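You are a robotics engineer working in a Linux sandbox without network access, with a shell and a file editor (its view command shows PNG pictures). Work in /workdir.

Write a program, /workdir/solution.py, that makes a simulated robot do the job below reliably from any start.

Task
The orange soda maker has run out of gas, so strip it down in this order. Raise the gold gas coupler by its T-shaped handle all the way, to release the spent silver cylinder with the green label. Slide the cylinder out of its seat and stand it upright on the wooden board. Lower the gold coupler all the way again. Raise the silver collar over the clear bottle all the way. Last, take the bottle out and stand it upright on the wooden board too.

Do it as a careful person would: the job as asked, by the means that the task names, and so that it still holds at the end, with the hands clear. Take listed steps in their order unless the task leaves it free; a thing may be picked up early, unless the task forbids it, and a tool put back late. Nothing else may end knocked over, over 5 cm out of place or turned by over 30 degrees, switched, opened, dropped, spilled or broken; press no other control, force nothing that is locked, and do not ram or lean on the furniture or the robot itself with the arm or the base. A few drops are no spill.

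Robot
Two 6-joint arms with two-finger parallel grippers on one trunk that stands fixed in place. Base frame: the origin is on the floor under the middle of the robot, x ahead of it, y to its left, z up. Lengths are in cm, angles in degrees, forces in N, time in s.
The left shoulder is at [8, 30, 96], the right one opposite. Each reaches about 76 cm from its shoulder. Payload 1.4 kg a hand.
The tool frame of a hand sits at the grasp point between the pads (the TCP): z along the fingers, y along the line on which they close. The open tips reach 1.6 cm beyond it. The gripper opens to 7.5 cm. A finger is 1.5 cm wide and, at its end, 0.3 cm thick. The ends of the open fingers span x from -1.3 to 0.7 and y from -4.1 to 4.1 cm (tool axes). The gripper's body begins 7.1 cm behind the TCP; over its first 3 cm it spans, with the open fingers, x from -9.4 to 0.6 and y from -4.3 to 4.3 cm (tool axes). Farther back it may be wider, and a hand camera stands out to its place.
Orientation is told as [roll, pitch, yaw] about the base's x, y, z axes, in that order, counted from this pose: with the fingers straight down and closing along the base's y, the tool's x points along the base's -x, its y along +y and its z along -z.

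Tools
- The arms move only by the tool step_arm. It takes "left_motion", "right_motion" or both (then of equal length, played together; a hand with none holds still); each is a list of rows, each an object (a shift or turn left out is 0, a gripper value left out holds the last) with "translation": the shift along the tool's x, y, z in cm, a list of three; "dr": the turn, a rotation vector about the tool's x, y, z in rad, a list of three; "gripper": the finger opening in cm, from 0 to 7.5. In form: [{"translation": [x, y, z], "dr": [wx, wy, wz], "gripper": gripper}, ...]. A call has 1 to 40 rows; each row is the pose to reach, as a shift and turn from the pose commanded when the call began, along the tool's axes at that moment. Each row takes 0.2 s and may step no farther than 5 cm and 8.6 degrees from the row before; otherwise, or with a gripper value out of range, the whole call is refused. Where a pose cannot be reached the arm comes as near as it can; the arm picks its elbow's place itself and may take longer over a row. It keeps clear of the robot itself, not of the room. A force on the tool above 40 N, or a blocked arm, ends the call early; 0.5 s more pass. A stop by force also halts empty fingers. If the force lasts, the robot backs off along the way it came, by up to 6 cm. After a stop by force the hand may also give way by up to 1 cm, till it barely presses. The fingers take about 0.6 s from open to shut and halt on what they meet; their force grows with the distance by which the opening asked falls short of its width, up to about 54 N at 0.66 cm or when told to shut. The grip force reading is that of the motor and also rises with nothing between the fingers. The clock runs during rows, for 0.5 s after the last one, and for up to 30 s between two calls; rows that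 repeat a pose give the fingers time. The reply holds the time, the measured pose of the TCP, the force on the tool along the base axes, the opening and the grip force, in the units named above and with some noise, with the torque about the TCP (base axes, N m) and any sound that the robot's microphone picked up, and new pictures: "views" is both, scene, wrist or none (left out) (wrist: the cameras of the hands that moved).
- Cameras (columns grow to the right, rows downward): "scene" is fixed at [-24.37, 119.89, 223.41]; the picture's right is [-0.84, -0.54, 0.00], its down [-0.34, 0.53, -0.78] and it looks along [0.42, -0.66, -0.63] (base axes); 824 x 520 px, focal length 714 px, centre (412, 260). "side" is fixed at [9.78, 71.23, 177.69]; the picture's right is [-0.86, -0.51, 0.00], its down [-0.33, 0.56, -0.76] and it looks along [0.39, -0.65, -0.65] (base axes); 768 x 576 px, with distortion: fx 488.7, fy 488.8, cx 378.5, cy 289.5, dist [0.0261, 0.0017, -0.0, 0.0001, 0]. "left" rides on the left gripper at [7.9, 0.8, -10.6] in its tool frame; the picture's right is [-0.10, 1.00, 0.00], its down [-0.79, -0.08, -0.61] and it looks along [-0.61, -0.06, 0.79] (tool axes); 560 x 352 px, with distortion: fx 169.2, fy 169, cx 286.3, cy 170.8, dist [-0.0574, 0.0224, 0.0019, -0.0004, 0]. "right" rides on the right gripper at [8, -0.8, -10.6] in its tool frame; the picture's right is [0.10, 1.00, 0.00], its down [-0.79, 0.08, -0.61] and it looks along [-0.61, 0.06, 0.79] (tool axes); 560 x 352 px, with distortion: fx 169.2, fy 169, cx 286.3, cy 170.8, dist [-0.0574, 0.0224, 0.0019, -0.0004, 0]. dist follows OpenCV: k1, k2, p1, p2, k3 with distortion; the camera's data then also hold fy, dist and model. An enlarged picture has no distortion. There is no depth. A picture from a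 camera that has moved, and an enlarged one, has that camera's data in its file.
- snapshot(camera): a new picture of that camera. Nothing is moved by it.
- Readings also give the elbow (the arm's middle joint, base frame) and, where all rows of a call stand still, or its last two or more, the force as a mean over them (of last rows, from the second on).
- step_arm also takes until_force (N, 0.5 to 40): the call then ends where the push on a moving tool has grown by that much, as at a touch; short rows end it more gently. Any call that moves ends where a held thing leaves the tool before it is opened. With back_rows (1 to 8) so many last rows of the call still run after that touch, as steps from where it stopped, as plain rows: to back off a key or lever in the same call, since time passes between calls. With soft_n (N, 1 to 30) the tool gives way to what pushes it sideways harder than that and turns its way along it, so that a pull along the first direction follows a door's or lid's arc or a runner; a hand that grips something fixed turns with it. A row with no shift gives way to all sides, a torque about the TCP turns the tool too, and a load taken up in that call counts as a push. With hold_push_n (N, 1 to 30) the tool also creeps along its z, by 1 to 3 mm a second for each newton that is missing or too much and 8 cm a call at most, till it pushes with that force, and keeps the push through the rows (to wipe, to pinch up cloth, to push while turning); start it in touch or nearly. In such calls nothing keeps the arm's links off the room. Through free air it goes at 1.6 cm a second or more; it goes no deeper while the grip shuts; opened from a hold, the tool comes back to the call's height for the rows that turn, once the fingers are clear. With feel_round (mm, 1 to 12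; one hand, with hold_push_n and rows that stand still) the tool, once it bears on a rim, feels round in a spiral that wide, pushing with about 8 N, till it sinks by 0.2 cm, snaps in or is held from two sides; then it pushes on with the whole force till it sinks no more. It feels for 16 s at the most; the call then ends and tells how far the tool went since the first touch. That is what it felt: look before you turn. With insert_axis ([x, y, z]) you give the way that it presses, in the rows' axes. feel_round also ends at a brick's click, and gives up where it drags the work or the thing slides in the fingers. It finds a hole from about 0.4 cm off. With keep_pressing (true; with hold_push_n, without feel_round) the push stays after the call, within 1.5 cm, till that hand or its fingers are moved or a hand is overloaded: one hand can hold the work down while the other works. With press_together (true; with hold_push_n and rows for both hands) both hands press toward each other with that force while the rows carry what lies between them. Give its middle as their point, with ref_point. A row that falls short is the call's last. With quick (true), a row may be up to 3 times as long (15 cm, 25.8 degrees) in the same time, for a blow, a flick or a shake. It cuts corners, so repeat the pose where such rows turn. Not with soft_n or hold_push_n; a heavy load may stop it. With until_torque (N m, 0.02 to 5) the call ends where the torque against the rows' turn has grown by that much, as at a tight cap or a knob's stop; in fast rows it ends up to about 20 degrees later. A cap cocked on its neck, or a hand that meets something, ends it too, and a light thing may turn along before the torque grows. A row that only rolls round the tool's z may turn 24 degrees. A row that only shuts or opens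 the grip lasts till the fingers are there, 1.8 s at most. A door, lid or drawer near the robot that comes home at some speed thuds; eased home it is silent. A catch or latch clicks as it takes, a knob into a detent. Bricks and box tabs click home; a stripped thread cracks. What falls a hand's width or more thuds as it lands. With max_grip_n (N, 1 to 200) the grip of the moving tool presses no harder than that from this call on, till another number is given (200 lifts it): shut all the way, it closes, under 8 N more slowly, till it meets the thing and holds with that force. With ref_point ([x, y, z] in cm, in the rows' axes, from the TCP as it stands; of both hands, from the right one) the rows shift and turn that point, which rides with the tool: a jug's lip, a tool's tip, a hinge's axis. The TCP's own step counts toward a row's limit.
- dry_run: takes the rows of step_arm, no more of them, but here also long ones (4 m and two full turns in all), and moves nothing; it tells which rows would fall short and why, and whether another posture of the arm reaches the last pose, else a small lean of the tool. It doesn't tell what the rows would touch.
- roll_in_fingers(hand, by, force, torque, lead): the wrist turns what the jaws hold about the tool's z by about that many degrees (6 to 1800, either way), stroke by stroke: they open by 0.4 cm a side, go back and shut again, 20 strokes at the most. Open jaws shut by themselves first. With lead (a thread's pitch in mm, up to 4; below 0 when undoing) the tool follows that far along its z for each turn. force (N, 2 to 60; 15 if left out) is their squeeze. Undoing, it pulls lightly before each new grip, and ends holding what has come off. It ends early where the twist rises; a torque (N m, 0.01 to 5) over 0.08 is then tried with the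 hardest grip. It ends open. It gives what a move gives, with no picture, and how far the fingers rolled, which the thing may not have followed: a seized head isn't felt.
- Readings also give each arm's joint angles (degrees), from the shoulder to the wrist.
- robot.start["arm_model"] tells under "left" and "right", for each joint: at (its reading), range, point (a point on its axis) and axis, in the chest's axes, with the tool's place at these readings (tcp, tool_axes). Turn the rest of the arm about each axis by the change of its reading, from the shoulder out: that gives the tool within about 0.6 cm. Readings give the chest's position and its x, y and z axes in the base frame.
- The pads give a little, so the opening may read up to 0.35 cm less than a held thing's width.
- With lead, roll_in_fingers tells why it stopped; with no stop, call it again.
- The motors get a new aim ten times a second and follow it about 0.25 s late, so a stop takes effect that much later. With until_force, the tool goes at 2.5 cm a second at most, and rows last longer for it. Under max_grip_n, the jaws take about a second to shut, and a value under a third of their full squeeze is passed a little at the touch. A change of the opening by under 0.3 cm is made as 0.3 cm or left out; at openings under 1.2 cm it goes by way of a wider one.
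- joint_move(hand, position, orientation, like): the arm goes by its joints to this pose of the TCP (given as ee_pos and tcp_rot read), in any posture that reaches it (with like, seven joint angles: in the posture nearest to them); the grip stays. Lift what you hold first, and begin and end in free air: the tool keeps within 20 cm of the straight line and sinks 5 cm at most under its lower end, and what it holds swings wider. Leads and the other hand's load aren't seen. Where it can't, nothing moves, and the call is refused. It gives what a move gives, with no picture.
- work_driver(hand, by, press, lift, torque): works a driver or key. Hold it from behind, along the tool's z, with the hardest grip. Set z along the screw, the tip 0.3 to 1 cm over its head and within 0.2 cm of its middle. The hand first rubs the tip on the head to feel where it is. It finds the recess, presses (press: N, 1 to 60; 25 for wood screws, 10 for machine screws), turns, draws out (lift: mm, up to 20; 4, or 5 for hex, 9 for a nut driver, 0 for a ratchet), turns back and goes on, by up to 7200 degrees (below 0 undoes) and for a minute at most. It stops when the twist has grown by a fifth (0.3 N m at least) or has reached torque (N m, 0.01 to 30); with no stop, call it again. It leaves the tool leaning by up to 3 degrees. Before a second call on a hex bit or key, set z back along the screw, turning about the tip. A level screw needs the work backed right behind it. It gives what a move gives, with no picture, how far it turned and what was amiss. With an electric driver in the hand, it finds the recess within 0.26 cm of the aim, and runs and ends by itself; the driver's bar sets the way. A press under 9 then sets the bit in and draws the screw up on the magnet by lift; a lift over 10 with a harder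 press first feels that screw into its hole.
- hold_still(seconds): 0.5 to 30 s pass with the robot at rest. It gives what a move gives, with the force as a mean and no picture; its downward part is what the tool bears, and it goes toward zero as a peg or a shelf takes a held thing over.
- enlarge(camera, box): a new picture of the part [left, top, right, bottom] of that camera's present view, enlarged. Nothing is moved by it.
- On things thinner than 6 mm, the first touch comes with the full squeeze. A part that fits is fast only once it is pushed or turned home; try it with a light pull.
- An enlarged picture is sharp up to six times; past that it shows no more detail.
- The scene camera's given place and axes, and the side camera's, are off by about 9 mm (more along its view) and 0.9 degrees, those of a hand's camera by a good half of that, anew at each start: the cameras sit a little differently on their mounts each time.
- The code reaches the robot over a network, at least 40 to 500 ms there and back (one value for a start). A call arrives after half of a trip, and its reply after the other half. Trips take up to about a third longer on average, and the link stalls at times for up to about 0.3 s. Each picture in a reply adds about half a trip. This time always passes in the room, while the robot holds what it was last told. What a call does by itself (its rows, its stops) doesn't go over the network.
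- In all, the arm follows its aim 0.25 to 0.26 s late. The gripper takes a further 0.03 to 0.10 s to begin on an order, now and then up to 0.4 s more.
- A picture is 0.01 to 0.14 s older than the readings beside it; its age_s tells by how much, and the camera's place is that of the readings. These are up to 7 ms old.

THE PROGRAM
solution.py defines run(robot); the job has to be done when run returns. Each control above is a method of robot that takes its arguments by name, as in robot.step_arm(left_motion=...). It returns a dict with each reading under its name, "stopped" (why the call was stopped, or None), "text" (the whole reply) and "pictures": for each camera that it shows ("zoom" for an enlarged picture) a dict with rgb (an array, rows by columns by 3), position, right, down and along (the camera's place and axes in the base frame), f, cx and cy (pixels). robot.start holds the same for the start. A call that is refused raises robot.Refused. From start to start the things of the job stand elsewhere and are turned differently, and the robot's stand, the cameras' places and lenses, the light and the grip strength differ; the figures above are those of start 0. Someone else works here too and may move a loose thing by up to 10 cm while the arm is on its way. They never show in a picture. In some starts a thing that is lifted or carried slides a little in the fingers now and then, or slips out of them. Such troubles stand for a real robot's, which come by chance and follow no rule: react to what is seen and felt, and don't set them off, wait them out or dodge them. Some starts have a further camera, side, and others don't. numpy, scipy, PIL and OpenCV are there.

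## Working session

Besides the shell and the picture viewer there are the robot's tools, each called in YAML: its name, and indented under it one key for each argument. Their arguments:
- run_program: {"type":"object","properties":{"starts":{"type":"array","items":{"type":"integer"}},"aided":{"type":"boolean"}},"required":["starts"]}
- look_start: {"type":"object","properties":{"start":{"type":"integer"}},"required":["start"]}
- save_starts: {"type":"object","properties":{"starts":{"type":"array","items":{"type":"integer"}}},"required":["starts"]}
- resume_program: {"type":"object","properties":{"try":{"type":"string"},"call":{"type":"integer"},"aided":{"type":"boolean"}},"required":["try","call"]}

Start 0 reads:
time: 0.0
left_ee_pos: [39.81, 30.14, 88.58]
left_tcp_rot: [-0.2, -0.4, 0.0]
left_ft_force: [-1.2, 0.2, -0.6]
left_ft_torque: [0.01, -0.04, 0.01]
left_grip_width: 7.5
left_finger_force: 0.1
left_joint angles: [-0.3, 26.6, 0.0, 93.2, 59.9, 89.8, -0.2]
left_elbow: [19.8, 30.11, 119.61]
right_ee_pos: [39.7, -29.99, 88.44]
right_tcp_rot: [-0.5, 0.0, 0.5]
right_ft_force: [0.2, 1.3, 0.1]
right_ft_torque: [0.01, 0.0, 0.01]
right_grip_width: 7.5
right_finger_force: 0.1
right_joint angles: [0.3, 26.8, 0.0, 93.3, 59.9, 90.5, -0.2]
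right_elbow: [19.9, -29.9, 119.6]
chest position: [0.0, 0.01, 95.99]
chest axes: [[1.0, 0.0, 0.0], [0.0, 1.0, 0.0], [0.0, 0.0, 1.0]]
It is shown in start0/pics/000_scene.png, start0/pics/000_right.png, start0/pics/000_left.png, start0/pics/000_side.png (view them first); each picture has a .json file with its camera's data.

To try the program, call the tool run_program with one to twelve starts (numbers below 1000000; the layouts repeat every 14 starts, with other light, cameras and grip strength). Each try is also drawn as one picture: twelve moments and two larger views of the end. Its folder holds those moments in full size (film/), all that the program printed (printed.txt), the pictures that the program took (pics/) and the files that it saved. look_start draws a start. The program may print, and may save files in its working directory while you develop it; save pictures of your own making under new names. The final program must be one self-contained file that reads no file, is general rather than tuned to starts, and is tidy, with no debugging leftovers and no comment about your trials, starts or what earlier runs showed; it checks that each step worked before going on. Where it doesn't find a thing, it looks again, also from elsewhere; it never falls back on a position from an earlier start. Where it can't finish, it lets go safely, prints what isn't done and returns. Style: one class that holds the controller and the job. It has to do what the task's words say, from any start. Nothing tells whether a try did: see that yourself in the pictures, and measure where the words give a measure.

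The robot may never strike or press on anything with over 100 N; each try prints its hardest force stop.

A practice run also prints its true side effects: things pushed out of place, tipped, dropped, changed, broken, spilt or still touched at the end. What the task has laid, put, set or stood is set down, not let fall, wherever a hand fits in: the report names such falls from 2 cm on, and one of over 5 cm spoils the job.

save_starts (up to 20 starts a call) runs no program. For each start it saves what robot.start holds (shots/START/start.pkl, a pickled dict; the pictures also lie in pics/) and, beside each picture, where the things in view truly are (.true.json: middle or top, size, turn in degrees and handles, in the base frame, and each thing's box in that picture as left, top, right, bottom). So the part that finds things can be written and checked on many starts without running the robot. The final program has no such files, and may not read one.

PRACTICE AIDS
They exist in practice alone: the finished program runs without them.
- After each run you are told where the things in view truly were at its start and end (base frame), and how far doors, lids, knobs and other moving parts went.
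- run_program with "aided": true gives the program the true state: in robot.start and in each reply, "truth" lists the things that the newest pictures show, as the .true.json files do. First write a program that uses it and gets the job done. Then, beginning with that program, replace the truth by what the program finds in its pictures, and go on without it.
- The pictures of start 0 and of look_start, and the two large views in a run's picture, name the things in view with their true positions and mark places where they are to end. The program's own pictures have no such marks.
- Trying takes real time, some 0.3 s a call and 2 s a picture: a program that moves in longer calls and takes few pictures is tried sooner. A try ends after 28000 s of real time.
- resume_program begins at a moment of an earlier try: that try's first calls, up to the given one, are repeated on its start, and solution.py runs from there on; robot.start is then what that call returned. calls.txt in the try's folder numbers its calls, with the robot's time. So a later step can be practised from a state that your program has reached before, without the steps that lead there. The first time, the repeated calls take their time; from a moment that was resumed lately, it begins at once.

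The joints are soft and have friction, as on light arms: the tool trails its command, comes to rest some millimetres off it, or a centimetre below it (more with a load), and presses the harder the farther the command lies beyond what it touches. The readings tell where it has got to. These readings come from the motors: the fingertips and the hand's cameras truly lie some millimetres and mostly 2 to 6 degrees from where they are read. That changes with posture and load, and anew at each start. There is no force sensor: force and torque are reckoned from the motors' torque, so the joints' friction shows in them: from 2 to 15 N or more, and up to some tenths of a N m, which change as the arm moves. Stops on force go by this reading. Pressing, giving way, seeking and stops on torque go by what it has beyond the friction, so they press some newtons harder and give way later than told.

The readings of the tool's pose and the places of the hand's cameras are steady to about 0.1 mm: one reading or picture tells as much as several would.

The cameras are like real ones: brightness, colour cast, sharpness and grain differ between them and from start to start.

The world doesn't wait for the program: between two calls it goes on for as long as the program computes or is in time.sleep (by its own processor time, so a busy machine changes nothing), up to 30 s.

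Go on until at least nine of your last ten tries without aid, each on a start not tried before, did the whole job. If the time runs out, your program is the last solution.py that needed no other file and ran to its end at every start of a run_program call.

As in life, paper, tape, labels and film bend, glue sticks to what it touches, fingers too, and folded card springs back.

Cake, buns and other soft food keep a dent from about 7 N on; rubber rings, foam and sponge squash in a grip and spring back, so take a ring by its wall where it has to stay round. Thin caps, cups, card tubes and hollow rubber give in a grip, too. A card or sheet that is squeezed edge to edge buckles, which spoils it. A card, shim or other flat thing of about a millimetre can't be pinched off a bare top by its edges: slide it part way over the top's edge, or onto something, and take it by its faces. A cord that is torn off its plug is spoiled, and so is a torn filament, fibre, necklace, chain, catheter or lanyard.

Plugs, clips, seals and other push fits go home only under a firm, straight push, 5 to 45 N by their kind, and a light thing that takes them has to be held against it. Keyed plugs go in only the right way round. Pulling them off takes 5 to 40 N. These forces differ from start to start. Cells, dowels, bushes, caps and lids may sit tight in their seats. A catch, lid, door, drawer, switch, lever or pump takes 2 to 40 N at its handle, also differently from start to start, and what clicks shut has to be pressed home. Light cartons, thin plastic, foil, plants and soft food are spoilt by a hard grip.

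```bash
cd /workdir; ls -laR . | head -50; cat start0/pics/*.json; nproc; free -g; python3 -V; pip list 2>/dev/null
```

```text
.:
total 16
drwxr-xr-x  4 agent agent 4096 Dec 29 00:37 .
drwxr-xr-x 22 root  root  4096 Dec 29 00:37 ..
drwxr-xr-x  2 agent agent 4096 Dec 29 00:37 pics
drwxr-xr-x  3 agent agent 4096 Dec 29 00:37 start0

./pics:
total 8
drwxr-xr-x 2 agent agent 4096 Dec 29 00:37 .
drwxr-xr-x 4 agent agent 4096 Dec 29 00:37 ..

./start0:
total 12
drwxr-xr-x 3 agent agent 4096 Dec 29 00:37 .
drwxr-xr-x 4 agent agent 4096 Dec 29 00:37 ..
drwxr-xr-x 2 agent agent 4096 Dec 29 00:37 pics

./start0/pics:
total 1952
drwxr-xr-x 2 agent agent   4096 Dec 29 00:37 .
drwxr-xr-x 3 agent agent   4096 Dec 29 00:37 ..
-rw-r--r-- 1 agent agent    275 Jan  1  1970 000_left.json
-rw-r--r-- 1 agent agent 266854 Jan  1  1970 000_left.png
-rw-r--r-- 1 agent agent    276 Jan  1  1970 000_right.json
-rw-r--r-- 1 agent agent 273917 Jan  1  1970 000_right.png
-rw-r--r-- 1 agent agent    199 Jan  1  1970 000_scene.json
-rw-r--r-- 1 agent agent 686369 Jan  1  1970 000_scene.png
-rw-r--r-- 1 agent agent    270 Jan  1  1970 000_side.json
-rw-r--r-- 1 agent agent 740545 Jan  1  1970 000_side.png
{"position": [31.81, 30.92, 99.25], "right": [0.098, 0.9952, -0.0026], "down": [0.7834, -0.0756, 0.6169], "along": [0.6138, -0.0624, -0.7871], "f": 169.2, "cx": 286.3, "cy": 170.8, "fy": 169.0, "dist": [-0.0574, 0.0224, 0.0019, -0.0004, 0], "model": "radial", "age_s": 0.092}{"position": [31.87, -30.71, 99.07], "right": [-0.1042, 0.9946, -0.0075], "down": [0.7866, 0.0869, 0.6114], "along": [0.6087, 0.0577, -0.7913], "f": 169.2, "cx": 286.3, "cy": 170.8, "fy": 169.0, "dist": [-0.0574, 0.0224, 0.0019, -0.0004, 0], "model": "radial", "age_s": 0.103}{"position": [-24.37, 119.89, 223.41], "right": [-0.8427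, -0.5383, 0.0], "down": [-0.3383, 0.5296, -0.7779], "along": [0.4188, -0.6556, -0.6284], "f": 714.3, "cx": 412.0, "cy": 260.0, "age_s": 0.086}{"position": [9.78, 71.23, 177.69], "right": [-0.8578, -0.5141, 0.0], "down": [-0.3332, 0.556, -0.7615], "along": [0.3914, -0.6532, -0.6482], "f": 488.7, "cx": 378.5, "cy": 289.5, "fy": 488.8, "dist": [0.0261, 0.0017, -0.0, 0.0001, 0], "model": "radial", "age_s": 0.105}2
               total        used        free      shared  buff/cache   available
Mem:               3           0           3           0           0           3
Swap:              0           0           0
Python 3.13.15
```

View /workdir/start0/pics/000_scene.png

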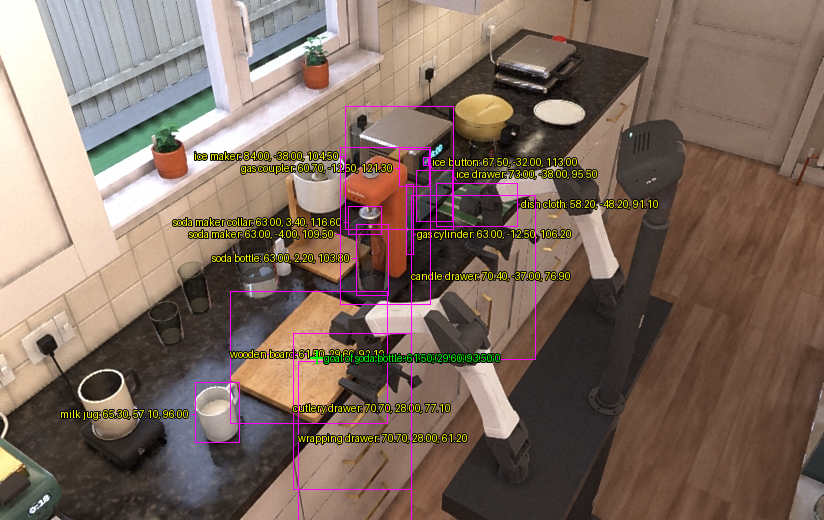

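View /workdir/start0/pics/000_side.png

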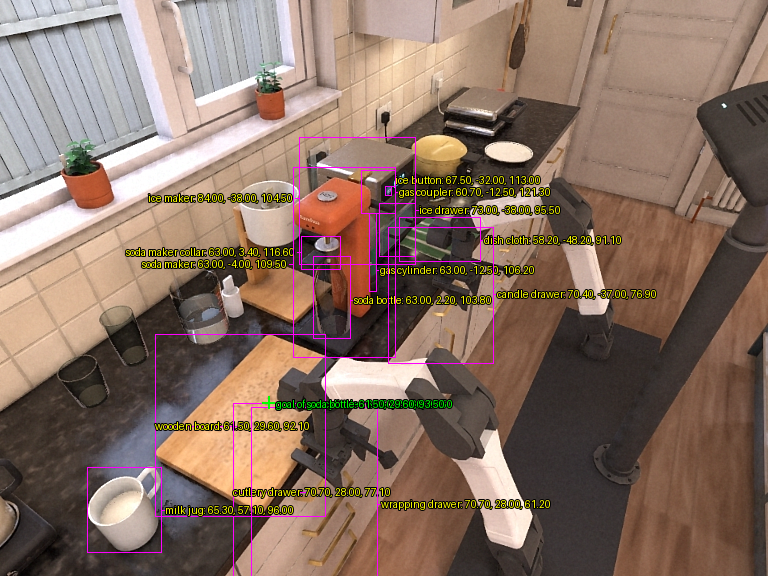

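View /workdir/start0/pics/000_left.png

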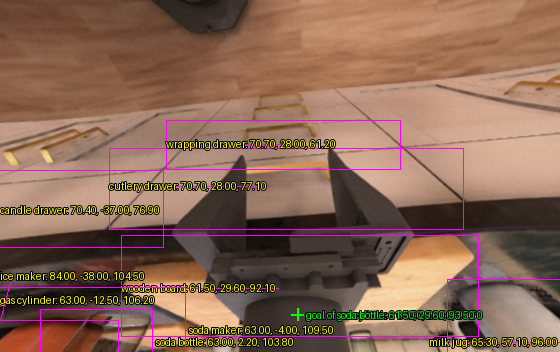

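View /workdir/start0/pics/000_right.png

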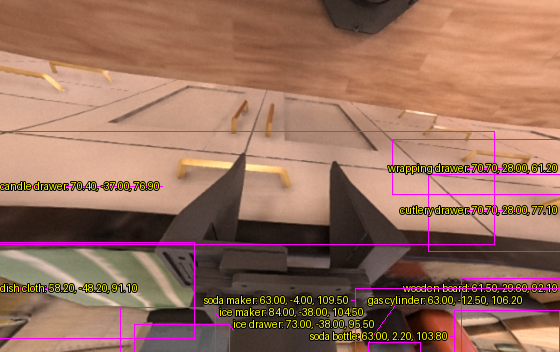

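save_starts:
  starts: [0,1,2,3,4,5,6,7,8,9,10,11,12,13]

```text
shots/0: start.pkl, pics/000_scene.true.json, pics/000_right.true.json, pics/000_left.true.json, pics/000_side.true.json
shots/1: start.pkl, pics/000_scene.true.json, pics/000_right.true.json, pics/000_left.true.json, pics/000_side.true.json
shots/2: start.pkl, pics/000_scene.true.json, pics/000_right.true.json, pics/000_left.true.json, pics/000_side.true.json
shots/3: start.pkl, pics/000_scene.true.json, pics/000_right.true.json, pics/000_left.true.json, pics/000_side.true.json
shots/4: start.pkl, pics/000_scene.true.json, pics/000_right.true.json, pics/000_left.true.json, pics/000_side.true.json
shots/5: start.pkl, pics/000_scene.true.json, pics/000_right.true.json, pics/000_left.true.json, pics/000_side.true.json
shots/6: start.pkl, pics/000_scene.true.json, pics/000_right.true.json, pics/000_left.true.json, pics/000_side.true.json
shots/7: start.pkl, pics/000_scene.true.json, pics/000_right.true.json, pics/000_left.true.json, pics/000_side.true.json
shots/8: start.pkl, pics/000_scene.true.json, pics/000_right.true.json, pics/000_left.true.json, pics/000_side.true.json
shots/9: start.pkl, pics/000_scene.true.json, pics/000_right.true.json, pics/000_left.true.json, pics/000_side.true.json
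shots/10: start.pkl, pics/000_scene.true.json, pics/000_right.true.json, pics/000_left.true.json, pics/000_side.true.json
shots/11: start.pkl, pics/000_scene.true.json, pics/000_right.true.json, pics/000_left.true.json, pics/000_side.true.json
shots/12: start.pkl, pics/000_scene.true.json, pics/000_right.true.json, pics/000_left.true.json, pics/000_side.true.json
shots/13: start.pkl, pics/000_scene.true.json, pics/000_right.true.json, pics/000_left.true.json, pics/000_side.true.json
```

```bash
cd /workdir; ls -R shots/0 shots/1; cat shots/0/pics/000_scene.true.json; python3 -c "
import pickle
d=pickle.load(open('shots/0/start.pkl','rb'))
for k,v in d.items():
    if k=='pictures':
        for c,p in v.items(): print(c,{a:(b if a!='rgb' else b.shape) for a,b in p.items()})
    else: print(k,v)
"; python3 -c "
import numpy, scipy, cv2, PIL; print(numpy.__version__, scipy.__version__, cv2.__version__, PIL.__version__)
try:
    import matplotlib; print('mpl')
except Exception as e: print(e)
"
```

```text
shots/0:
pics
start.pkl

shots/0/pics:
000_left.json
000_left.png
000_left.true.json
000_right.json
000_right.png
000_right.true.json
000_scene.json
000_scene.png
000_scene.true.json
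000_side.json
000_side.png
000_side.true.json

shots/1:
pics
start.pkl

shots/1/pics:
000_left.json
000_left.png
000_left.true.json
000_right.json
000_right.png
000_right.true.json
000_scene.json
000_scene.png
000_scene.true.json
000_side.json
000_side.png
000_side.true.json
{"time_s": 0.0, "things": [{"name": "gas coupler", "centre": [60.7, -12.5, 121.3], "handles": [[56.6, -12.5, 120.8]], "moves": "slides", "axis": [0.0, 0.0, 1.0], "now": -0.0, "shut_open": [0.0, 5.2], "box": [399, 149, 429, 186]}, {"name": "gas cylinder", "centre": [63.0, -12.5, 106.2], "size": [5.8, 5.8, 27.2], "yaw": 180.0, "tilt": 0, "foot_top_z": [92.6, 119.8], "box": [406, 184, 413, 254]}, {"name": "wooden board", "centre": [61.5, 29.6, 92.1], "size": [36.0, 25.0, 2.2], "yaw": 94.0, "tilt": 0, "foot_top_z": [91.0, 93.2], "box": [230, 291, 387, 423]}, {"name": "soda maker collar", "centre": [63.0, 3.4, 116.6], "handles": [[63.0, 8.3, 116.3]], "moves": "slides", "axis": [0.0, 0.0, -1.0], "now": 4.5, "shut_open": [0.0, 4.5], "box": [348, 206, 381, 234]}, {"name": "soda bottle", "centre": [63.0, 2.2, 103.8], "size": [8.0, 7.8, 22.5], "yaw": 180.0, "tilt": 0, "foot_top_z": [92.6, 115.1], "box": [356, 224, 388, 295]}, {"name": "dish cloth", "centre": [58.2, -48.2, 91.1], "corners": [[48.3, -57.1, 91.1], [67.1, -57.7, 91.1], [67.6, -39.1, 91.1], [48.8, -38.4, 91.1]], "top_z": 91.6, "own_corners": [[48.8, -38.4, 91.1], [48.3, -57.1, 91.1], [67.1, -57.7, 91.1], [67.6, -39.1, 91.1]], "lies_open": 1.0, "box": [436, 183, 517, 226]}, {"name": "cutlery drawer", "centre": [70.7, 28.0, 77.1], "handles": [[46.9, 28.0, 78.9]], "moves": "slides", "axis": [-1.0, 0.0, 0.0], "now": 0.0, "shut_open": [0.0, 41.0], "box": [293, 333, 411, 489]}, {"name": "candle drawer", "centre": [70.4, -37.0, 76.9], "handles": [[46.9, -37.0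, 78.9]], "moves": "slides", "axis": [-1.0, 0.0, 0.0], "now": 0.0, "shut_open": [0.0, 41.0], "box": [411, 195, 535, 359]}, {"name": "ice drawer", "centre": [73.0, -38.0, 95.5], "handles": [[64.4, -38.0, 98.0]], "moves": "slides", "axis": [-1.0, 0.0, 0.0], "now": 0.0, "shut_open": [0.0, 14.0], "box": [416, 170, 452, 221]}, {"name": "ice button", "centre": [67.5, -32.0, 113.0], "handles": [[67.3, -32.0, 113.0]], "moves": "slides", "axis": [1.0, 0.0, 0.0], "now": -0.0, "shut_open": [0.0, 0.2], "box": [423, 157, 428, 165]}, {"name": "milk jug", "centre": [65.3, 57.1, 96.0], "size": [11.8, 8.1, 10.0], "yaw": -80.0, "tilt": 0, "foot_top_z": [91.0, 101.0], "handles": [[66.2, 52.0, 96.6]], "box": [195, 382, 239, 442]}, {"name": "soda maker", "centre": [63.0, -4.0, 109.5], "size": [14.0, 25.0, 37.0], "yaw": 180.0, "tilt": 0, "foot_top_z": [91.0, 128.0], "box": [340, 147, 430, 304]}, {"name": "wrapping drawer", "centre": [70.7, 28.0, 61.2], "handles": [[46.9, 28.0, 63.0]], "moves": "slides", "axis": [-1.0, 0.0, 0.0], "now": 0.0, "shut_open": [0.0, 41.0], "box": [298, 361, 411, 520]}, {"name": "ice maker", "centre": [84.0, -38.0, 104.5], "size": [22.0, 32.0, 27.0], "yaw": -90.0, "tilt": 0, "foot_top_z": [91.0, 118.0], "box": [345, 106, 453, 229]}]}stopped None
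text time: 0.0
left_ee_pos: [39.81, 30.14, 88.58]
left_tcp_rot: [-0.2, -0.4, 0.0]
left_ft_force: [-1.2, 0.2, -0.6]
left_ft_torque: [0.01, -0.04, 0.01]
left_grip_width: 7.5
left_finger_force: 0.1
left_joint angles: [-0.3, 26.6, 0.0, 93.2, 59.9, 89.8, -0.2]
left_elbow: [19.8, 30.11, 119.61]
right_ee_pos: [39.7, -29.99, 88.44]
right_tcp_rot: [-0.5, 0.0, 0.5]
right_ft_force: [0.2, 1.3, 0.1]
right_ft_torque: [0.01, 0.0, 0.01]
right_grip_width: 7.5
right_finger_force: 0.1
right_joint angles: [0.3, 26.8, 0.0, 93.3, 59.9, 90.5, -0.2]
right_elbow: [19.9, -29.9, 119.6]
chest position: [0.0, 0.01, 95.99]
chest axes: [[1.0, 0.0, 0.0], [0.0, 1.0, 0.0], [0.0, 0.0, 1.0]]
time 0.0
left_ee_pos [39.81, 30.14, 88.58]
left_tcp_rot [-0.2, -0.4, 0.0]
left_ft_force [-1.2, 0.2, -0.6]
left_ft_torque [0.01, -0.04, 0.01]
left_grip_width 7.5
left_finger_force 0.1
left_joint angles [-0.3, 26.6, 0.0, 93.2, 59.9, 89.8, -0.2]
left_elbow [19.8, 30.11, 119.61]
right_ee_pos [39.7, -29.99, 88.44]
right_tcp_rot [-0.5, 0.0, 0.5]
right_ft_force [0.2, 1.3, 0.1]
right_ft_torque [0.01, 0.0, 0.01]
right_grip_width 7.5
right_finger_force 0.1
right_joint angles [0.3, 26.8, 0.0, 93.3, 59.9, 90.5, -0.2]
right_elbow [19.9, -29.9, 119.6]
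chest position [0.0, 0.01, 95.99]
chest axes [[1.0, 0.0, 0.0], [0.0, 1.0, 0.0], [0.0, 0.0, 1.0]]
scene {'position': array([-24.37, 119.89, 223.41]), 'right': array([-0.8427, -0.5383,  0.    ]), 'down': array([-0.3383,  0.5296, -0.7779]), 'along': array([ 0.4188, -0.6556, -0.6284]), 'f': 714.3, 'cx': 412.0, 'cy': 260.0, 'age_s': 0.086, 'rgb': (520, 824, 3)}
right {'position': array([ 31.87, -30.71,  99.07]), 'right': array([-0.1042,  0.9946, -0.0075]), 'down': array([0.7866, 0.0869, 0.6114]), 'along': array([ 0.6087,  0.0577, -0.7913]), 'f': 169.2, 'cx': 286.3, 'cy': 170.8, 'fy': 169.0, 'dist': array([-0.0574,  0.0224,  0.0019, -0.0004,  0.    ]), 'model': 'radial', 'age_s': 0.103, 'rgb': (352, 560, 3)}
left {'position': array([31.81, 30.92, 99.25]), 'right': array([ 0.098 ,  0.9952, -0.0026]), 'down': array([ 0.7834, -0.0756,  0.6169]), 'along': array([ 0.6138, -0.0624, -0.7871]), 'f': 169.2, 'cx': 286.3, 'cy': 170.8, 'fy': 169.0, 'dist': array([-0.0574,  0.0224,  0.0019, -0.0004,  0.    ]), 'model': 'radial', 'age_s': 0.092, 'rgb': (352, 560, 3)}
side {'position': array([  9.78,  71.23, 177.69]), 'right': array([-0.8578, -0.5141,  0.    ]), 'down': array([-0.3332,  0.556 , -0.7615]), 'along': array([ 0.3914, -0.6532, -0.6482]), 'f': 488.7, 'cx': 378.5, 'cy': 289.5, 'fy': 488.8, 'dist': array([ 0.0261,  0.0017, -0.    ,  0.0001,  0.    ]), 'model': 'radial', 'age_s': 0.105, 'rgb': (576, 768, 3)}
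arm_model {'left': {'at': [-0.3, 26.59, 0.0, 93.19, 59.87, 89.76, -0.25], 'range': [[-148.0, 173.0], [-88.0, 118.0], [0.0, 0.0], [2.0, 175.0], [-88.0, 88.0], [2.0, 178.0], [-118.0, 118.0]], 'point': [[6.0, 30.0, -4.09], [8.0, 30.01, 0.0], [8.0, 30.01, 0.0], [19.82, 30.07, 23.61], [44.06, 30.19, 16.65], [48.06, 30.22, 9.27], [44.13, 30.18, 5.72]], 'axis': [[0.0, 0.0, -1.0], [-0.0052, 1.0, 0.0], [0.0, 0.0, 0.0], [-0.0052, 1.0, 0.0], [-0.0052, 1.0, 0.0], [1.0, 0.0052, 0.0061], [-0.0061, 0.0041, 1.0]], 'slides': [False, False, False, False, False, False, False], 'tcp': [39.81, 30.12, -7.41], 'tool_axes': [[-1.0, -0.0008, -0.0061], [-0.0008, 1.0, -0.0041], [0.0061, -0.0041, -1.0]]}, 'right': {'at': [0.27, 26.79, 0.0, 93.32, 59.88, 90.5, -0.2], 'range': [[-148.0, 173.0], [-88.0, 118.0], [0.0, 0.0], [2.0, 175.0], [-88.0, 88.0], [2.0, 178.0], [-118.0, 118.0]], 'point': [[6.0, -30.0, -4.09], [8.0, -29.99, 0.0], [8.0, -29.99, 0.0], [19.9, -29.93, 23.57], [44.1, -29.82, 16.46], [48.05, -29.8, 9.06], [44.1, -29.85, 5.53]], 'axis': [[0.0, 0.0, 1.0], [-0.0047, 1.0, 0.0], [0.0, 0.0, 0.0], [-0.0047, 1.0, 0.0], [-0.0047, 1.0, 0.0], [-1.0, -0.0047, -0.0001], [0.0001, -0.0086, -1.0]], 'slides': [False, False, False, False, False, False, False], 'tcp': [39.71, -30.0, -7.57], 'tool_axes': [[-1.0, -0.0082, -0.0001], [-0.0082, 0.9999, -0.0086], [0.0001, -0.0086, -1.0]]}}
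2.3.5 1.16.1 4.12.0 12.3.0
No module named 'matplotlib'
```

```bash
cd /workdir; cat > tab.py <<'E'
import json,pickle,glob,sys
for s in range(14):
    d=pickle.load(open(f'shots/{s}/start.pkl','rb'))
    T={}
    for f in glob.glob(f'shots/{s}/pics/*.true.json'):
        for t in json.load(open(f))['things']: T[t['name']]=t
    print('==',s,[k for k in d if k in('scene','side')],d['left_ee_pos'],d['right_ee_pos'],d['chest position'],d['scene']['position'],d['scene']['f'], d['side']['position'] if 'side' in d else None)
    for n in T:
        t=dict(T[n]); t.pop('box',None); t.pop('name')
        if n in ['soda maker','gas coupler','gas cylinder','soda maker collar','soda bottle','wooden board']:
            print('  ',n,t)
    print('   others:',[(n,T[n]['centre']) for n in T if n not in ['soda maker','gas coupler','gas cylinder','soda maker collar','soda bottle','wooden board'] and 'drawer' not in n])
E
python3 tab.py
```

```text
Traceback (most recent call last):
  File "/workdir/tab.py", line 7, in <module>
    print('==',s,[k for k in d if k in('scene','side')],d['left_ee_pos'],d['right_ee_pos'],d['chest position'],d['scene']['position'],d['scene']['f'], d['side']['position'] if 'side' in d else None)
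                                                                                                               ~^^^^^^^^^
KeyError: 'scene'
```

```bash
cd /workdir; python3 -c "
from PIL import Image
for k,rng in enumerate([range(0,4),range(4,8),range(8,12),range(12,14)]):
    W=Image.new('RGB',(1648,1040))
    for i,s in enumerate(rng):
        im=Image.open(f'shots/{s}/pics/000_scene.png'); print(im.size)
        W.paste(im,((i%2)*824,(i//2)*520))
    W.save(f'm{k}.png')
"
```

```text
(824, 520)
(824, 520)
(824, 520)
(824, 520)
(824, 520)
(824, 520)
(824, 520)
(824, 520)
(824, 520)
(824, 520)
(824, 520)
(824, 520)
(824, 520)
(824, 520)
```

```bash
cd /workdir; sed -i "s/d\['scene'\]/d['pictures']['scene']/g; s/d\['side'\]/d['pictures']['side']/g; s/'side' in d else/'side' in d['pictures'] else/" tab.py; python3 tab.py
```

```text
== 0 [] [39.81, 30.14, 88.58] [39.7, -29.99, 88.44] [0.0, 0.01, 95.99] [-24.37 119.89 223.41] 714.3 [  9.78  71.23 177.69]
   gas coupler {'centre': [60.7, -12.5, 121.3], 'handles': [[56.6, -12.5, 120.8]], 'moves': 'slides', 'axis': [0.0, 0.0, 1.0], 'now': -0.0, 'shut_open': [0.0, 5.2]}
   gas cylinder {'centre': [63.0, -12.5, 106.2], 'size': [5.8, 5.8, 27.2], 'yaw': 180.0, 'tilt': 0, 'foot_top_z': [92.6, 119.8]}
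   wooden board {'centre': [61.5, 29.6, 92.1], 'size': [36.0, 25.0, 2.2], 'yaw': 94.0, 'tilt': 0, 'foot_top_z': [91.0, 93.2]}
   soda maker collar {'centre': [63.0, 3.4, 116.6], 'handles': [[63.0, 8.3, 116.3]], 'moves': 'slides', 'axis': [0.0, 0.0, -1.0], 'now': 4.5, 'shut_open': [0.0, 4.5]}
   soda bottle {'centre': [63.0, 2.2, 103.8], 'size': [8.0, 7.8, 22.5], 'yaw': 180.0, 'tilt': 0, 'foot_top_z': [92.6, 115.1]}
   soda maker {'centre': [63.0, -4.0, 109.5], 'size': [14.0, 25.0, 37.0], 'yaw': 180.0, 'tilt': 0, 'foot_top_z': [91.0, 128.0]}
   others: [('dish cloth', [58.2, -48.2, 91.1]), ('ice button', [67.5, -32.0, 113.0]), ('milk jug', [65.3, 57.1, 96.0]), ('ice maker', [84.0, -38.0, 104.5])]
== 1 [] [29.96, 24.58, 88.46] [30.61, -29.89, 88.41] [0.01, 0.01, 96.01] [ -6.02 -54.82 165.87] 475.4 [ 17.19  80.19 165.93]
   gas coupler {'centre': [55.7, -17.5, 121.3], 'handles': [[51.6, -17.5, 120.8]], 'moves': 'slides', 'axis': [0.0, 0.0, 1.0], 'now': -0.0, 'shut_open': [0.0, 5.2]}
   gas cylinder {'centre': [58.0, -17.5, 106.2], 'size': [5.8, 5.8, 27.2], 'yaw': 180.0, 'tilt': 0, 'foot_top_z': [92.6, 119.8]}
   wooden board {'centre': [56.6, 26.9, 92.1], 'size': [36.0, 25.0, 2.2], 'yaw': 179.0, 'tilt': 0, 'foot_top_z': [91.0, 93.2]}
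   soda maker collar {'centre': [58.0, -1.6, 116.6], 'handles': [[58.0, 3.3, 116.3]], 'moves': 'slides', 'axis': [0.0, 0.0, -1.0], 'now': 4.5, 'shut_open': [0.0, 4.5]}
   soda bottle {'centre': [58.0, -2.8, 103.8], 'size': [8.0, 7.8, 22.5], 'yaw': 180.0, 'tilt': 0, 'foot_top_z': [92.6, 115.1]}
   soda maker {'centre': [58.0, -9.0, 109.5], 'size': [14.0, 25.0, 37.0], 'yaw': 180.0, 'tilt': 0, 'foot_top_z': [91.0, 128.0]}
   others: [('dish cloth', [53.2, -53.2, 91.1]), ('ice button', [62.5, -37.0, 113.0]), ('milk jug', [60.3, 52.1, 96.0])]
== 2 [] [30.67, 29.79, 88.53] [39.77, -29.88, 88.43] [-0.0, 0.0, 95.99] [  6.65 -57.32 167.81] 483.4 [  4.66  98.21 186.32]
   gas coupler {'centre': [60.7, -17.5, 121.3], 'handles': [[56.6, -17.5, 120.8]], 'moves': 'slides', 'axis': [0.0, 0.0, 1.0], 'now': -0.0, 'shut_open': [0.0, 5.2]}
   gas cylinder {'centre': [63.0, -17.5, 106.2], 'size': [5.8, 5.8, 27.2], 'yaw': 180.0, 'tilt': 0, 'foot_top_z': [92.6, 119.8]}
   wooden board {'centre': [63.0, 23.4, 92.1], 'size': [36.0, 25.0, 2.2], 'yaw': 2.0, 'tilt': 0, 'foot_top_z': [91.0, 93.2]}
   soda maker collar {'centre': [63.0, -1.6, 116.6], 'handles': [[63.0, 3.3, 116.3]], 'moves': 'slides', 'axis': [0.0, 0.0, -1.0], 'now': 4.5, 'shut_open': [0.0, 4.5]}
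   soda bottle {'centre': [63.0, -2.8, 103.8], 'size': [8.0, 7.8, 22.5], 'yaw': 180.0, 'tilt': 0, 'foot_top_z': [92.6, 115.1]}
   soda maker {'centre': [63.0, -9.0, 109.5], 'size': [14.0, 25.0, 37.0], 'yaw': 180.0, 'tilt': 0, 'foot_top_z': [91.0, 128.0]}
   others: [('dish cloth', [58.2, -53.2, 91.1]), ('ice button', [67.5, -37.0, 113.0]), ('milk jug', [65.3, 52.1, 96.0])]
== 3 [] [30.63, 29.78, 88.51] [39.76, -29.83, 88.42] [-0.0, -0.0, 96.0] [ 51.17  -1.58 211.36] 714.3 [ 22.1   54.68 188.66]
   gas coupler {'centre': [60.7, -17.5, 121.3], 'handles': [[56.6, -17.5, 120.8]], 'moves': 'slides', 'axis': [0.0, 0.0, 1.0], 'now': -0.0, 'shut_open': [0.0, 5.2]}
   gas cylinder {'centre': [63.0, -17.5, 106.2], 'size': [5.8, 5.8, 27.2], 'yaw': 180.0, 'tilt': 0, 'foot_top_z': [92.6, 119.8]}
   wooden board {'centre': [62.1, 24.8, 92.1], 'size': [36.0, 25.0, 2.2], 'yaw': -180.0, 'tilt': 0, 'foot_top_z': [91.0, 93.2]}
   soda maker collar {'centre': [63.0, -1.6, 116.6], 'handles': [[63.0, 3.3, 116.3]], 'moves': 'slides', 'axis': [0.0, 0.0, -1.0], 'now': 4.5, 'shut_open': [0.0, 4.5]}
   soda bottle {'centre': [63.0, -2.8, 103.8], 'size': [8.0, 7.8, 22.5], 'yaw': 180.0, 'tilt': 0, 'foot_top_z': [92.6, 115.1]}
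   soda maker {'centre': [63.0, -9.0, 109.5], 'size': [14.0, 25.0, 37.0], 'yaw': 180.0, 'tilt': 0, 'foot_top_z': [91.0, 128.0]}
   others: [('dish cloth', [58.2, -53.2, 91.1]), ('ice button', [67.5, -37.0, 113.0]), ('milk jug', [65.3, 52.1, 96.0])]
== 4 [] [39.74, 29.76, 88.47] [39.68, -29.85, 88.41] [0.01, -0.0, 96.01] [  3.01  73.53 215.81] 673.3 [ 67.11  88.37 221.59]
   gas coupler {'centre': [65.7, -12.5, 121.3], 'handles': [[61.6, -12.5, 120.8]], 'moves': 'slides', 'axis': [0.0, 0.0, 1.0], 'now': -0.0, 'shut_open': [0.0, 5.2]}
   gas cylinder {'centre': [68.0, -12.5, 106.2], 'size': [5.8, 5.8, 27.2], 'yaw': 180.0, 'tilt': 0, 'foot_top_z': [92.6, 119.8]}
   wooden board {'centre': [67.7, 29.8, 92.1], 'size': [36.0, 25.0, 2.2], 'yaw': 179.0, 'tilt': 0, 'foot_top_z': [91.0, 93.2]}
   soda maker collar {'centre': [68.0, 3.4, 116.6], 'handles': [[68.0, 8.3, 116.3]], 'moves': 'slides', 'axis': [0.0, 0.0, -1.0], 'now': 4.5, 'shut_open': [0.0, 4.5]}
   soda bottle {'centre': [68.0, 2.2, 103.8], 'size': [8.0, 7.8, 22.5], 'yaw': 180.0, 'tilt': 0, 'foot_top_z': [92.6, 115.1]}
   soda maker {'centre': [68.0, -4.0, 109.5], 'size': [14.0, 25.0, 37.0], 'yaw': 180.0, 'tilt': 0, 'foot_top_z': [91.0, 128.0]}
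   others: [('dish cloth', [63.2, -48.2, 91.1]), ('ice button', [72.5, -32.0, 113.0]), ('milk jug', [70.3, 57.1, 96.0])]
== 5 [] [39.98, 30.1, 88.52] [39.56, -30.05, 88.41] [0.01, -0.01, 95.99] [ 17.16   0.7  207.62] 714.3 [ 19.52  73.57 181.81]
   gas coupler {'centre': [60.7, -12.5, 121.3], 'handles': [[56.6, -12.5, 120.8]], 'moves': 'slides', 'axis': [0.0, 0.0, 1.0], 'now': -0.0, 'shut_open': [0.0, 5.2]}
   gas cylinder {'centre': [63.0, -12.5, 106.2], 'size': [5.8, 5.8, 27.2], 'yaw': 180.0, 'tilt': 0, 'foot_top_z': [92.6, 119.8]}
   wooden board {'centre': [63.3, 30.1, 92.1], 'size': [36.0, 25.0, 2.2], 'yaw': 87.0, 'tilt': 0, 'foot_top_z': [91.0, 93.2]}
   soda maker collar {'centre': [63.0, 3.4, 116.6], 'handles': [[63.0, 8.3, 116.3]], 'moves': 'slides', 'axis': [0.0, 0.0, -1.0], 'now': 4.5, 'shut_open': [0.0, 4.5]}
   soda bottle {'centre': [63.0, 2.2, 103.8], 'size': [8.0, 7.8, 22.5], 'yaw': 180.0, 'tilt': 0, 'foot_top_z': [92.6, 115.1]}
   soda maker {'centre': [63.0, -4.0, 109.5], 'size': [14.0, 25.0, 37.0], 'yaw': 180.0, 'tilt': 0, 'foot_top_z': [91.0, 128.0]}
   others: [('dish cloth', [58.2, -48.2, 91.1]), ('ice button', [67.5, -32.0, 113.0]), ('milk jug', [65.3, 57.1, 96.0]), ('ice maker', [84.0, -38.0, 104.5])]
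== 6 [] [30.5, 30.28, 88.51] [39.71, -29.75, 88.41] [0.0, 0.0, 95.99] [  1.95 -56.45 164.17] 479.8 [  6.27 104.11 181.22]
   gas coupler {'centre': [60.7, -17.5, 121.3], 'handles': [[56.6, -17.5, 120.8]], 'moves': 'slides', 'axis': [0.0, 0.0, 1.0], 'now': -0.0, 'shut_open': [0.0, 5.2]}
   gas cylinder {'centre': [63.0, -17.5, 106.2], 'size': [5.8, 5.8, 27.2], 'yaw': 180.0, 'tilt': 0, 'foot_top_z': [92.6, 119.8]}
   wooden board {'centre': [61.6, 24.7, 92.1], 'size': [36.0, 25.0, 2.2], 'yaw': -177.0, 'tilt': 0, 'foot_top_z': [91.0, 93.2]}
   soda maker collar {'centre': [63.0, -1.6, 116.6], 'handles': [[63.0, 3.3, 116.3]], 'moves': 'slides', 'axis': [0.0, 0.0, -1.0], 'now': 4.5, 'shut_open': [0.0, 4.5]}
   soda bottle {'centre': [63.0, -2.8, 103.8], 'size': [8.0, 7.8, 22.5], 'yaw': 180.0, 'tilt': 0, 'foot_top_z': [92.6, 115.1]}
   soda maker {'centre': [63.0, -9.0, 109.5], 'size': [14.0, 25.0, 37.0], 'yaw': 180.0, 'tilt': 0, 'foot_top_z': [91.0, 128.0]}
   others: [('dish cloth', [58.2, -53.2, 91.1]), ('ice button', [67.5, -37.0, 113.0]), ('milk jug', [65.3, 52.1, 96.0])]
== 7 [] [30.47, 29.84, 89.12] [39.78, -29.7, 88.44] [0.0, -0.0, 96.0] [ 23.78  14.81 206.76] 658.2 [-26.22 121.8  209.7 ]
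   gas coupler {'centre': [60.7, -17.5, 121.3], 'handles': [[56.6, -17.5, 120.8]], 'moves': 'slides', 'axis': [0.0, 0.0, 1.0], 'now': -0.0, 'shut_open': [0.0, 5.2]}
   gas cylinder {'centre': [63.0, -17.5, 106.2], 'size': [5.8, 5.8, 27.2], 'yaw': 180.0, 'tilt': 0, 'foot_top_z': [92.6, 119.8]}
   wooden board {'centre': [62.2, 28.1, 92.1], 'size': [36.0, 25.0, 2.2], 'yaw': 179.0, 'tilt': 0, 'foot_top_z': [91.0, 93.2]}
   soda maker collar {'centre': [63.0, -1.6, 116.6], 'handles': [[63.0, 3.3, 116.3]], 'moves': 'slides', 'axis': [0.0, 0.0, -1.0], 'now': 4.5, 'shut_open': [0.0, 4.5]}
   soda bottle {'centre': [63.0, -2.8, 103.8], 'size': [8.0, 7.8, 22.5], 'yaw': 180.0, 'tilt': 0, 'foot_top_z': [92.6, 115.1]}
   soda maker {'centre': [63.0, -9.0, 109.5], 'size': [14.0, 25.0, 37.0], 'yaw': 180.0, 'tilt': 0, 'foot_top_z': [91.0, 128.0]}
   others: [('dish cloth', [58.2, -53.2, 91.1]), ('ice button', [67.5, -37.0, 113.0]), ('milk jug', [65.3, 52.1, 96.0])]
== 8 [] [39.7, 30.08, 88.61] [39.67, -29.78, 88.42] [-0.0, -0.01, 96.01] [ -7.93  75.89 205.  ] 646.5 [  0.78 -39.16 181.43]
   gas coupler {'centre': [60.7, -22.5, 121.3], 'handles': [[56.6, -22.5, 120.8]], 'moves': 'slides', 'axis': [0.0, 0.0, 1.0], 'now': -0.0, 'shut_open': [0.0, 5.2]}
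   gas cylinder {'centre': [63.0, -22.5, 106.2], 'size': [5.8, 5.8, 27.2], 'yaw': 180.0, 'tilt': 0, 'foot_top_z': [92.6, 119.8]}
   wooden board {'centre': [60.6, 20.7, 92.1], 'size': [36.0, 25.0, 2.2], 'yaw': -90.0, 'tilt': 0, 'foot_top_z': [91.0, 93.2]}
   soda maker collar {'centre': [63.0, -6.6, 116.6], 'handles': [[63.0, -1.7, 116.3]], 'moves': 'slides', 'axis': [0.0, 0.0, -1.0], 'now': 4.5, 'shut_open': [0.0, 4.5]}
   soda bottle {'centre': [63.0, -7.8, 103.8], 'size': [8.0, 7.8, 22.5], 'yaw': 180.0, 'tilt': 0, 'foot_top_z': [92.6, 115.1]}
   soda maker {'centre': [63.0, -14.0, 109.5], 'size': [14.0, 25.0, 37.0], 'yaw': 180.0, 'tilt': 0, 'foot_top_z': [91.0, 128.0]}
   others: [('milk jug', [65.3, 47.1, 96.0]), ('dish cloth', [58.2, -58.2, 91.1]), ('ice button', [67.5, -42.0, 113.0])]
== 9 [] [30.95, 29.78, 88.62] [30.65, -30.0, 88.44] [-0.0, 0.01, 96.0] [-26.32  87.23 191.54] 670.3 [  3.72 126.07 231.86]
   gas coupler {'centre': [50.7, -17.5, 121.3], 'handles': [[46.6, -17.5, 120.8]], 'moves': 'slides', 'axis': [0.0, 0.0, 1.0], 'now': -0.0, 'shut_open': [0.0, 5.2]}
   gas cylinder {'centre': [53.0, -17.5, 106.2], 'size': [5.8, 5.8, 27.2], 'yaw': 180.0, 'tilt': 0, 'foot_top_z': [92.6, 119.8]}
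   wooden board {'centre': [52.9, 25.5, 92.1], 'size': [36.0, 25.0, 2.2], 'yaw': 89.0, 'tilt': 0, 'foot_top_z': [91.0, 93.2]}
   soda maker collar {'centre': [53.0, -1.6, 116.6], 'handles': [[53.0, 3.3, 116.3]], 'moves': 'slides', 'axis': [0.0, 0.0, -1.0], 'now': 4.5, 'shut_open': [0.0, 4.5]}
   soda bottle {'centre': [53.0, -2.8, 103.8], 'size': [8.0, 7.8, 22.5], 'yaw': 180.0, 'tilt': 0, 'foot_top_z': [92.6, 115.1]}
   soda maker {'centre': [53.0, -9.0, 109.5], 'size': [14.0, 25.0, 37.0], 'yaw': 180.0, 'tilt': 0, 'foot_top_z': [91.0, 128.0]}
   others: [('dish cloth', [48.2, -53.2, 91.1]), ('milk jug', [55.3, 52.1, 96.0]), ('ice button', [57.5, -37.0, 113.0]), ('ice maker', [74.0, -43.0, 104.5])]
== 10 [] [39.69, 29.76, 88.51] [39.82, -29.83, 88.44] [0.0, 0.01, 95.99] [ 37.85   1.46 213.23] 714.3 [  7.98  87.64 211.47]
   gas coupler {'centre': [65.7, -12.5, 121.3], 'handles': [[61.6, -12.5, 120.8]], 'moves': 'slides', 'axis': [0.0, 0.0, 1.0], 'now': -0.0, 'shut_open': [0.0, 5.2]}
   gas cylinder {'centre': [68.0, -12.5, 106.2], 'size': [5.8, 5.8, 27.2], 'yaw': 180.0, 'tilt': 0, 'foot_top_z': [92.6, 119.8]}
   wooden board {'centre': [64.1, 28.2, 92.1], 'size': [36.0, 25.0, 2.2], 'yaw': -88.0, 'tilt': 0, 'foot_top_z': [91.0, 93.2]}
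   soda maker collar {'centre': [68.0, 3.4, 116.6], 'handles': [[68.0, 8.3, 116.3]], 'moves': 'slides', 'axis': [0.0, 0.0, -1.0], 'now': 4.5, 'shut_open': [0.0, 4.5]}
   soda bottle {'centre': [68.0, 2.2, 103.8], 'size': [8.0, 7.8, 22.5], 'yaw': 180.0, 'tilt': 0, 'foot_top_z': [92.6, 115.1]}
   soda maker {'centre': [68.0, -4.0, 109.5], 'size': [14.0, 25.0, 37.0], 'yaw': 180.0, 'tilt': 0, 'foot_top_z': [91.0, 128.0]}
   others: [('dish cloth', [63.2, -48.2, 91.1]), ('ice button', [72.5, -32.0, 113.0]), ('milk jug', [70.3, 57.1, 96.0])]
== 11 [] [39.43, 30.13, 89.13] [39.7, -29.87, 88.43] [0.02, 0.01, 96.0] [ -1.66  67.39 169.63] 494.2 [-46.07 113.27 208.97]
   gas coupler {'centre': [60.7, -12.5, 121.3], 'handles': [[56.6, -12.5, 120.8]], 'moves': 'slides', 'axis': [0.0, 0.0, 1.0], 'now': -0.0, 'shut_open': [0.0, 5.2]}
   gas cylinder {'centre': [63.0, -12.5, 106.2], 'size': [5.8, 5.8, 27.2], 'yaw': 180.0, 'tilt': 0, 'foot_top_z': [92.6, 119.8]}
   wooden board {'centre': [64.9, 28.8, 92.1], 'size': [36.0, 25.0, 2.2], 'yaw': 94.0, 'tilt': 0, 'foot_top_z': [91.0, 93.2]}
   soda maker collar {'centre': [63.0, 3.4, 116.6], 'handles': [[63.0, 8.3, 116.3]], 'moves': 'slides', 'axis': [0.0, 0.0, -1.0], 'now': 4.5, 'shut_open': [0.0, 4.5]}
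   soda bottle {'centre': [63.0, 2.2, 103.8], 'size': [8.0, 7.8, 22.5], 'yaw': 180.0, 'tilt': 0, 'foot_top_z': [92.6, 115.1]}
   soda maker {'centre': [63.0, -4.0, 109.5], 'size': [14.0, 25.0, 37.0], 'yaw': 180.0, 'tilt': 0, 'foot_top_z': [91.0, 128.0]}
   others: [('dish cloth', [58.2, -48.2, 91.1]), ('ice button', [67.5, -32.0, 113.0]), ('milk jug', [65.3, 57.1, 96.0]), ('ice maker', [84.0, -38.0, 104.5])]
== 12 [] [39.72, 30.09, 88.59] [39.77, -30.06, 88.43] [-0.01, 0.0, 96.0] [  9.19 -63.18 163.91] 477.2 [-13.36  99.33 180.62]
   gas coupler {'centre': [60.7, -17.5, 121.3], 'handles': [[56.6, -17.5, 120.8]], 'moves': 'slides', 'axis': [0.0, 0.0, 1.0], 'now': -0.0, 'shut_open': [0.0, 5.2]}
   gas cylinder {'centre': [63.0, -17.5, 106.2], 'size': [5.8, 5.8, 27.2], 'yaw': 180.0, 'tilt': 0, 'foot_top_z': [92.6, 119.8]}
   wooden board {'centre': [61.4, 26.2, 92.1], 'size': [36.0, 25.0, 2.2], 'yaw': 90.0, 'tilt': 0, 'foot_top_z': [91.0, 93.2]}
   soda maker collar {'centre': [63.0, -1.6, 116.6], 'handles': [[63.0, 3.3, 116.3]], 'moves': 'slides', 'axis': [0.0, 0.0, -1.0], 'now': 4.5, 'shut_open': [0.0, 4.5]}
   soda bottle {'centre': [63.0, -2.8, 103.8], 'size': [8.0, 7.8, 22.5], 'yaw': 180.0, 'tilt': 0, 'foot_top_z': [92.6, 115.1]}
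   soda maker {'centre': [63.0, -9.0, 109.5], 'size': [14.0, 25.0, 37.0], 'yaw': 180.0, 'tilt': 0, 'foot_top_z': [91.0, 128.0]}
   others: [('dish cloth', [58.2, -53.2, 91.1]), ('milk jug', [65.3, 52.1, 96.0]), ('ice button', [67.5, -37.0, 113.0])]
== 13 [] [39.42, 30.07, 89.1] [39.79, -29.91, 88.44] [0.01, 0.02, 96.0] [-35.35 121.14 206.02] 714.3 [ 16.62 -64.33 167.67]
   gas coupler {'centre': [60.7, -17.5, 121.3], 'handles': [[56.6, -17.5, 120.8]], 'moves': 'slides', 'axis': [0.0, 0.0, 1.0], 'now': -0.0, 'shut_open': [0.0, 5.2]}
   gas cylinder {'centre': [63.0, -17.5, 106.2], 'size': [5.8, 5.8, 27.2], 'yaw': 180.0, 'tilt': 0, 'foot_top_z': [92.6, 119.8]}
   wooden board {'centre': [65.1, 24.5, 92.1], 'size': [36.0, 25.0, 2.2], 'yaw': 99.0, 'tilt': 0, 'foot_top_z': [91.0, 93.2]}
   soda maker collar {'centre': [63.0, -1.6, 116.6], 'handles': [[63.0, 3.3, 116.3]], 'moves': 'slides', 'axis': [0.0, 0.0, -1.0], 'now': 4.5, 'shut_open': [0.0, 4.5]}
   soda bottle {'centre': [63.0, -2.8, 103.8], 'size': [8.0, 7.8, 22.5], 'yaw': 180.0, 'tilt': 0, 'foot_top_z': [92.6, 115.1]}
   soda maker {'centre': [63.0, -9.0, 109.5], 'size': [14.0, 25.0, 37.0], 'yaw': 180.0, 'tilt': 0, 'foot_top_z': [91.0, 128.0]}
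   others: [('dish cloth', [58.2, -53.2, 91.1]), ('milk jug', [65.3, 52.1, 96.0]), ('ice button', [67.5, -37.0, 113.0])]
```

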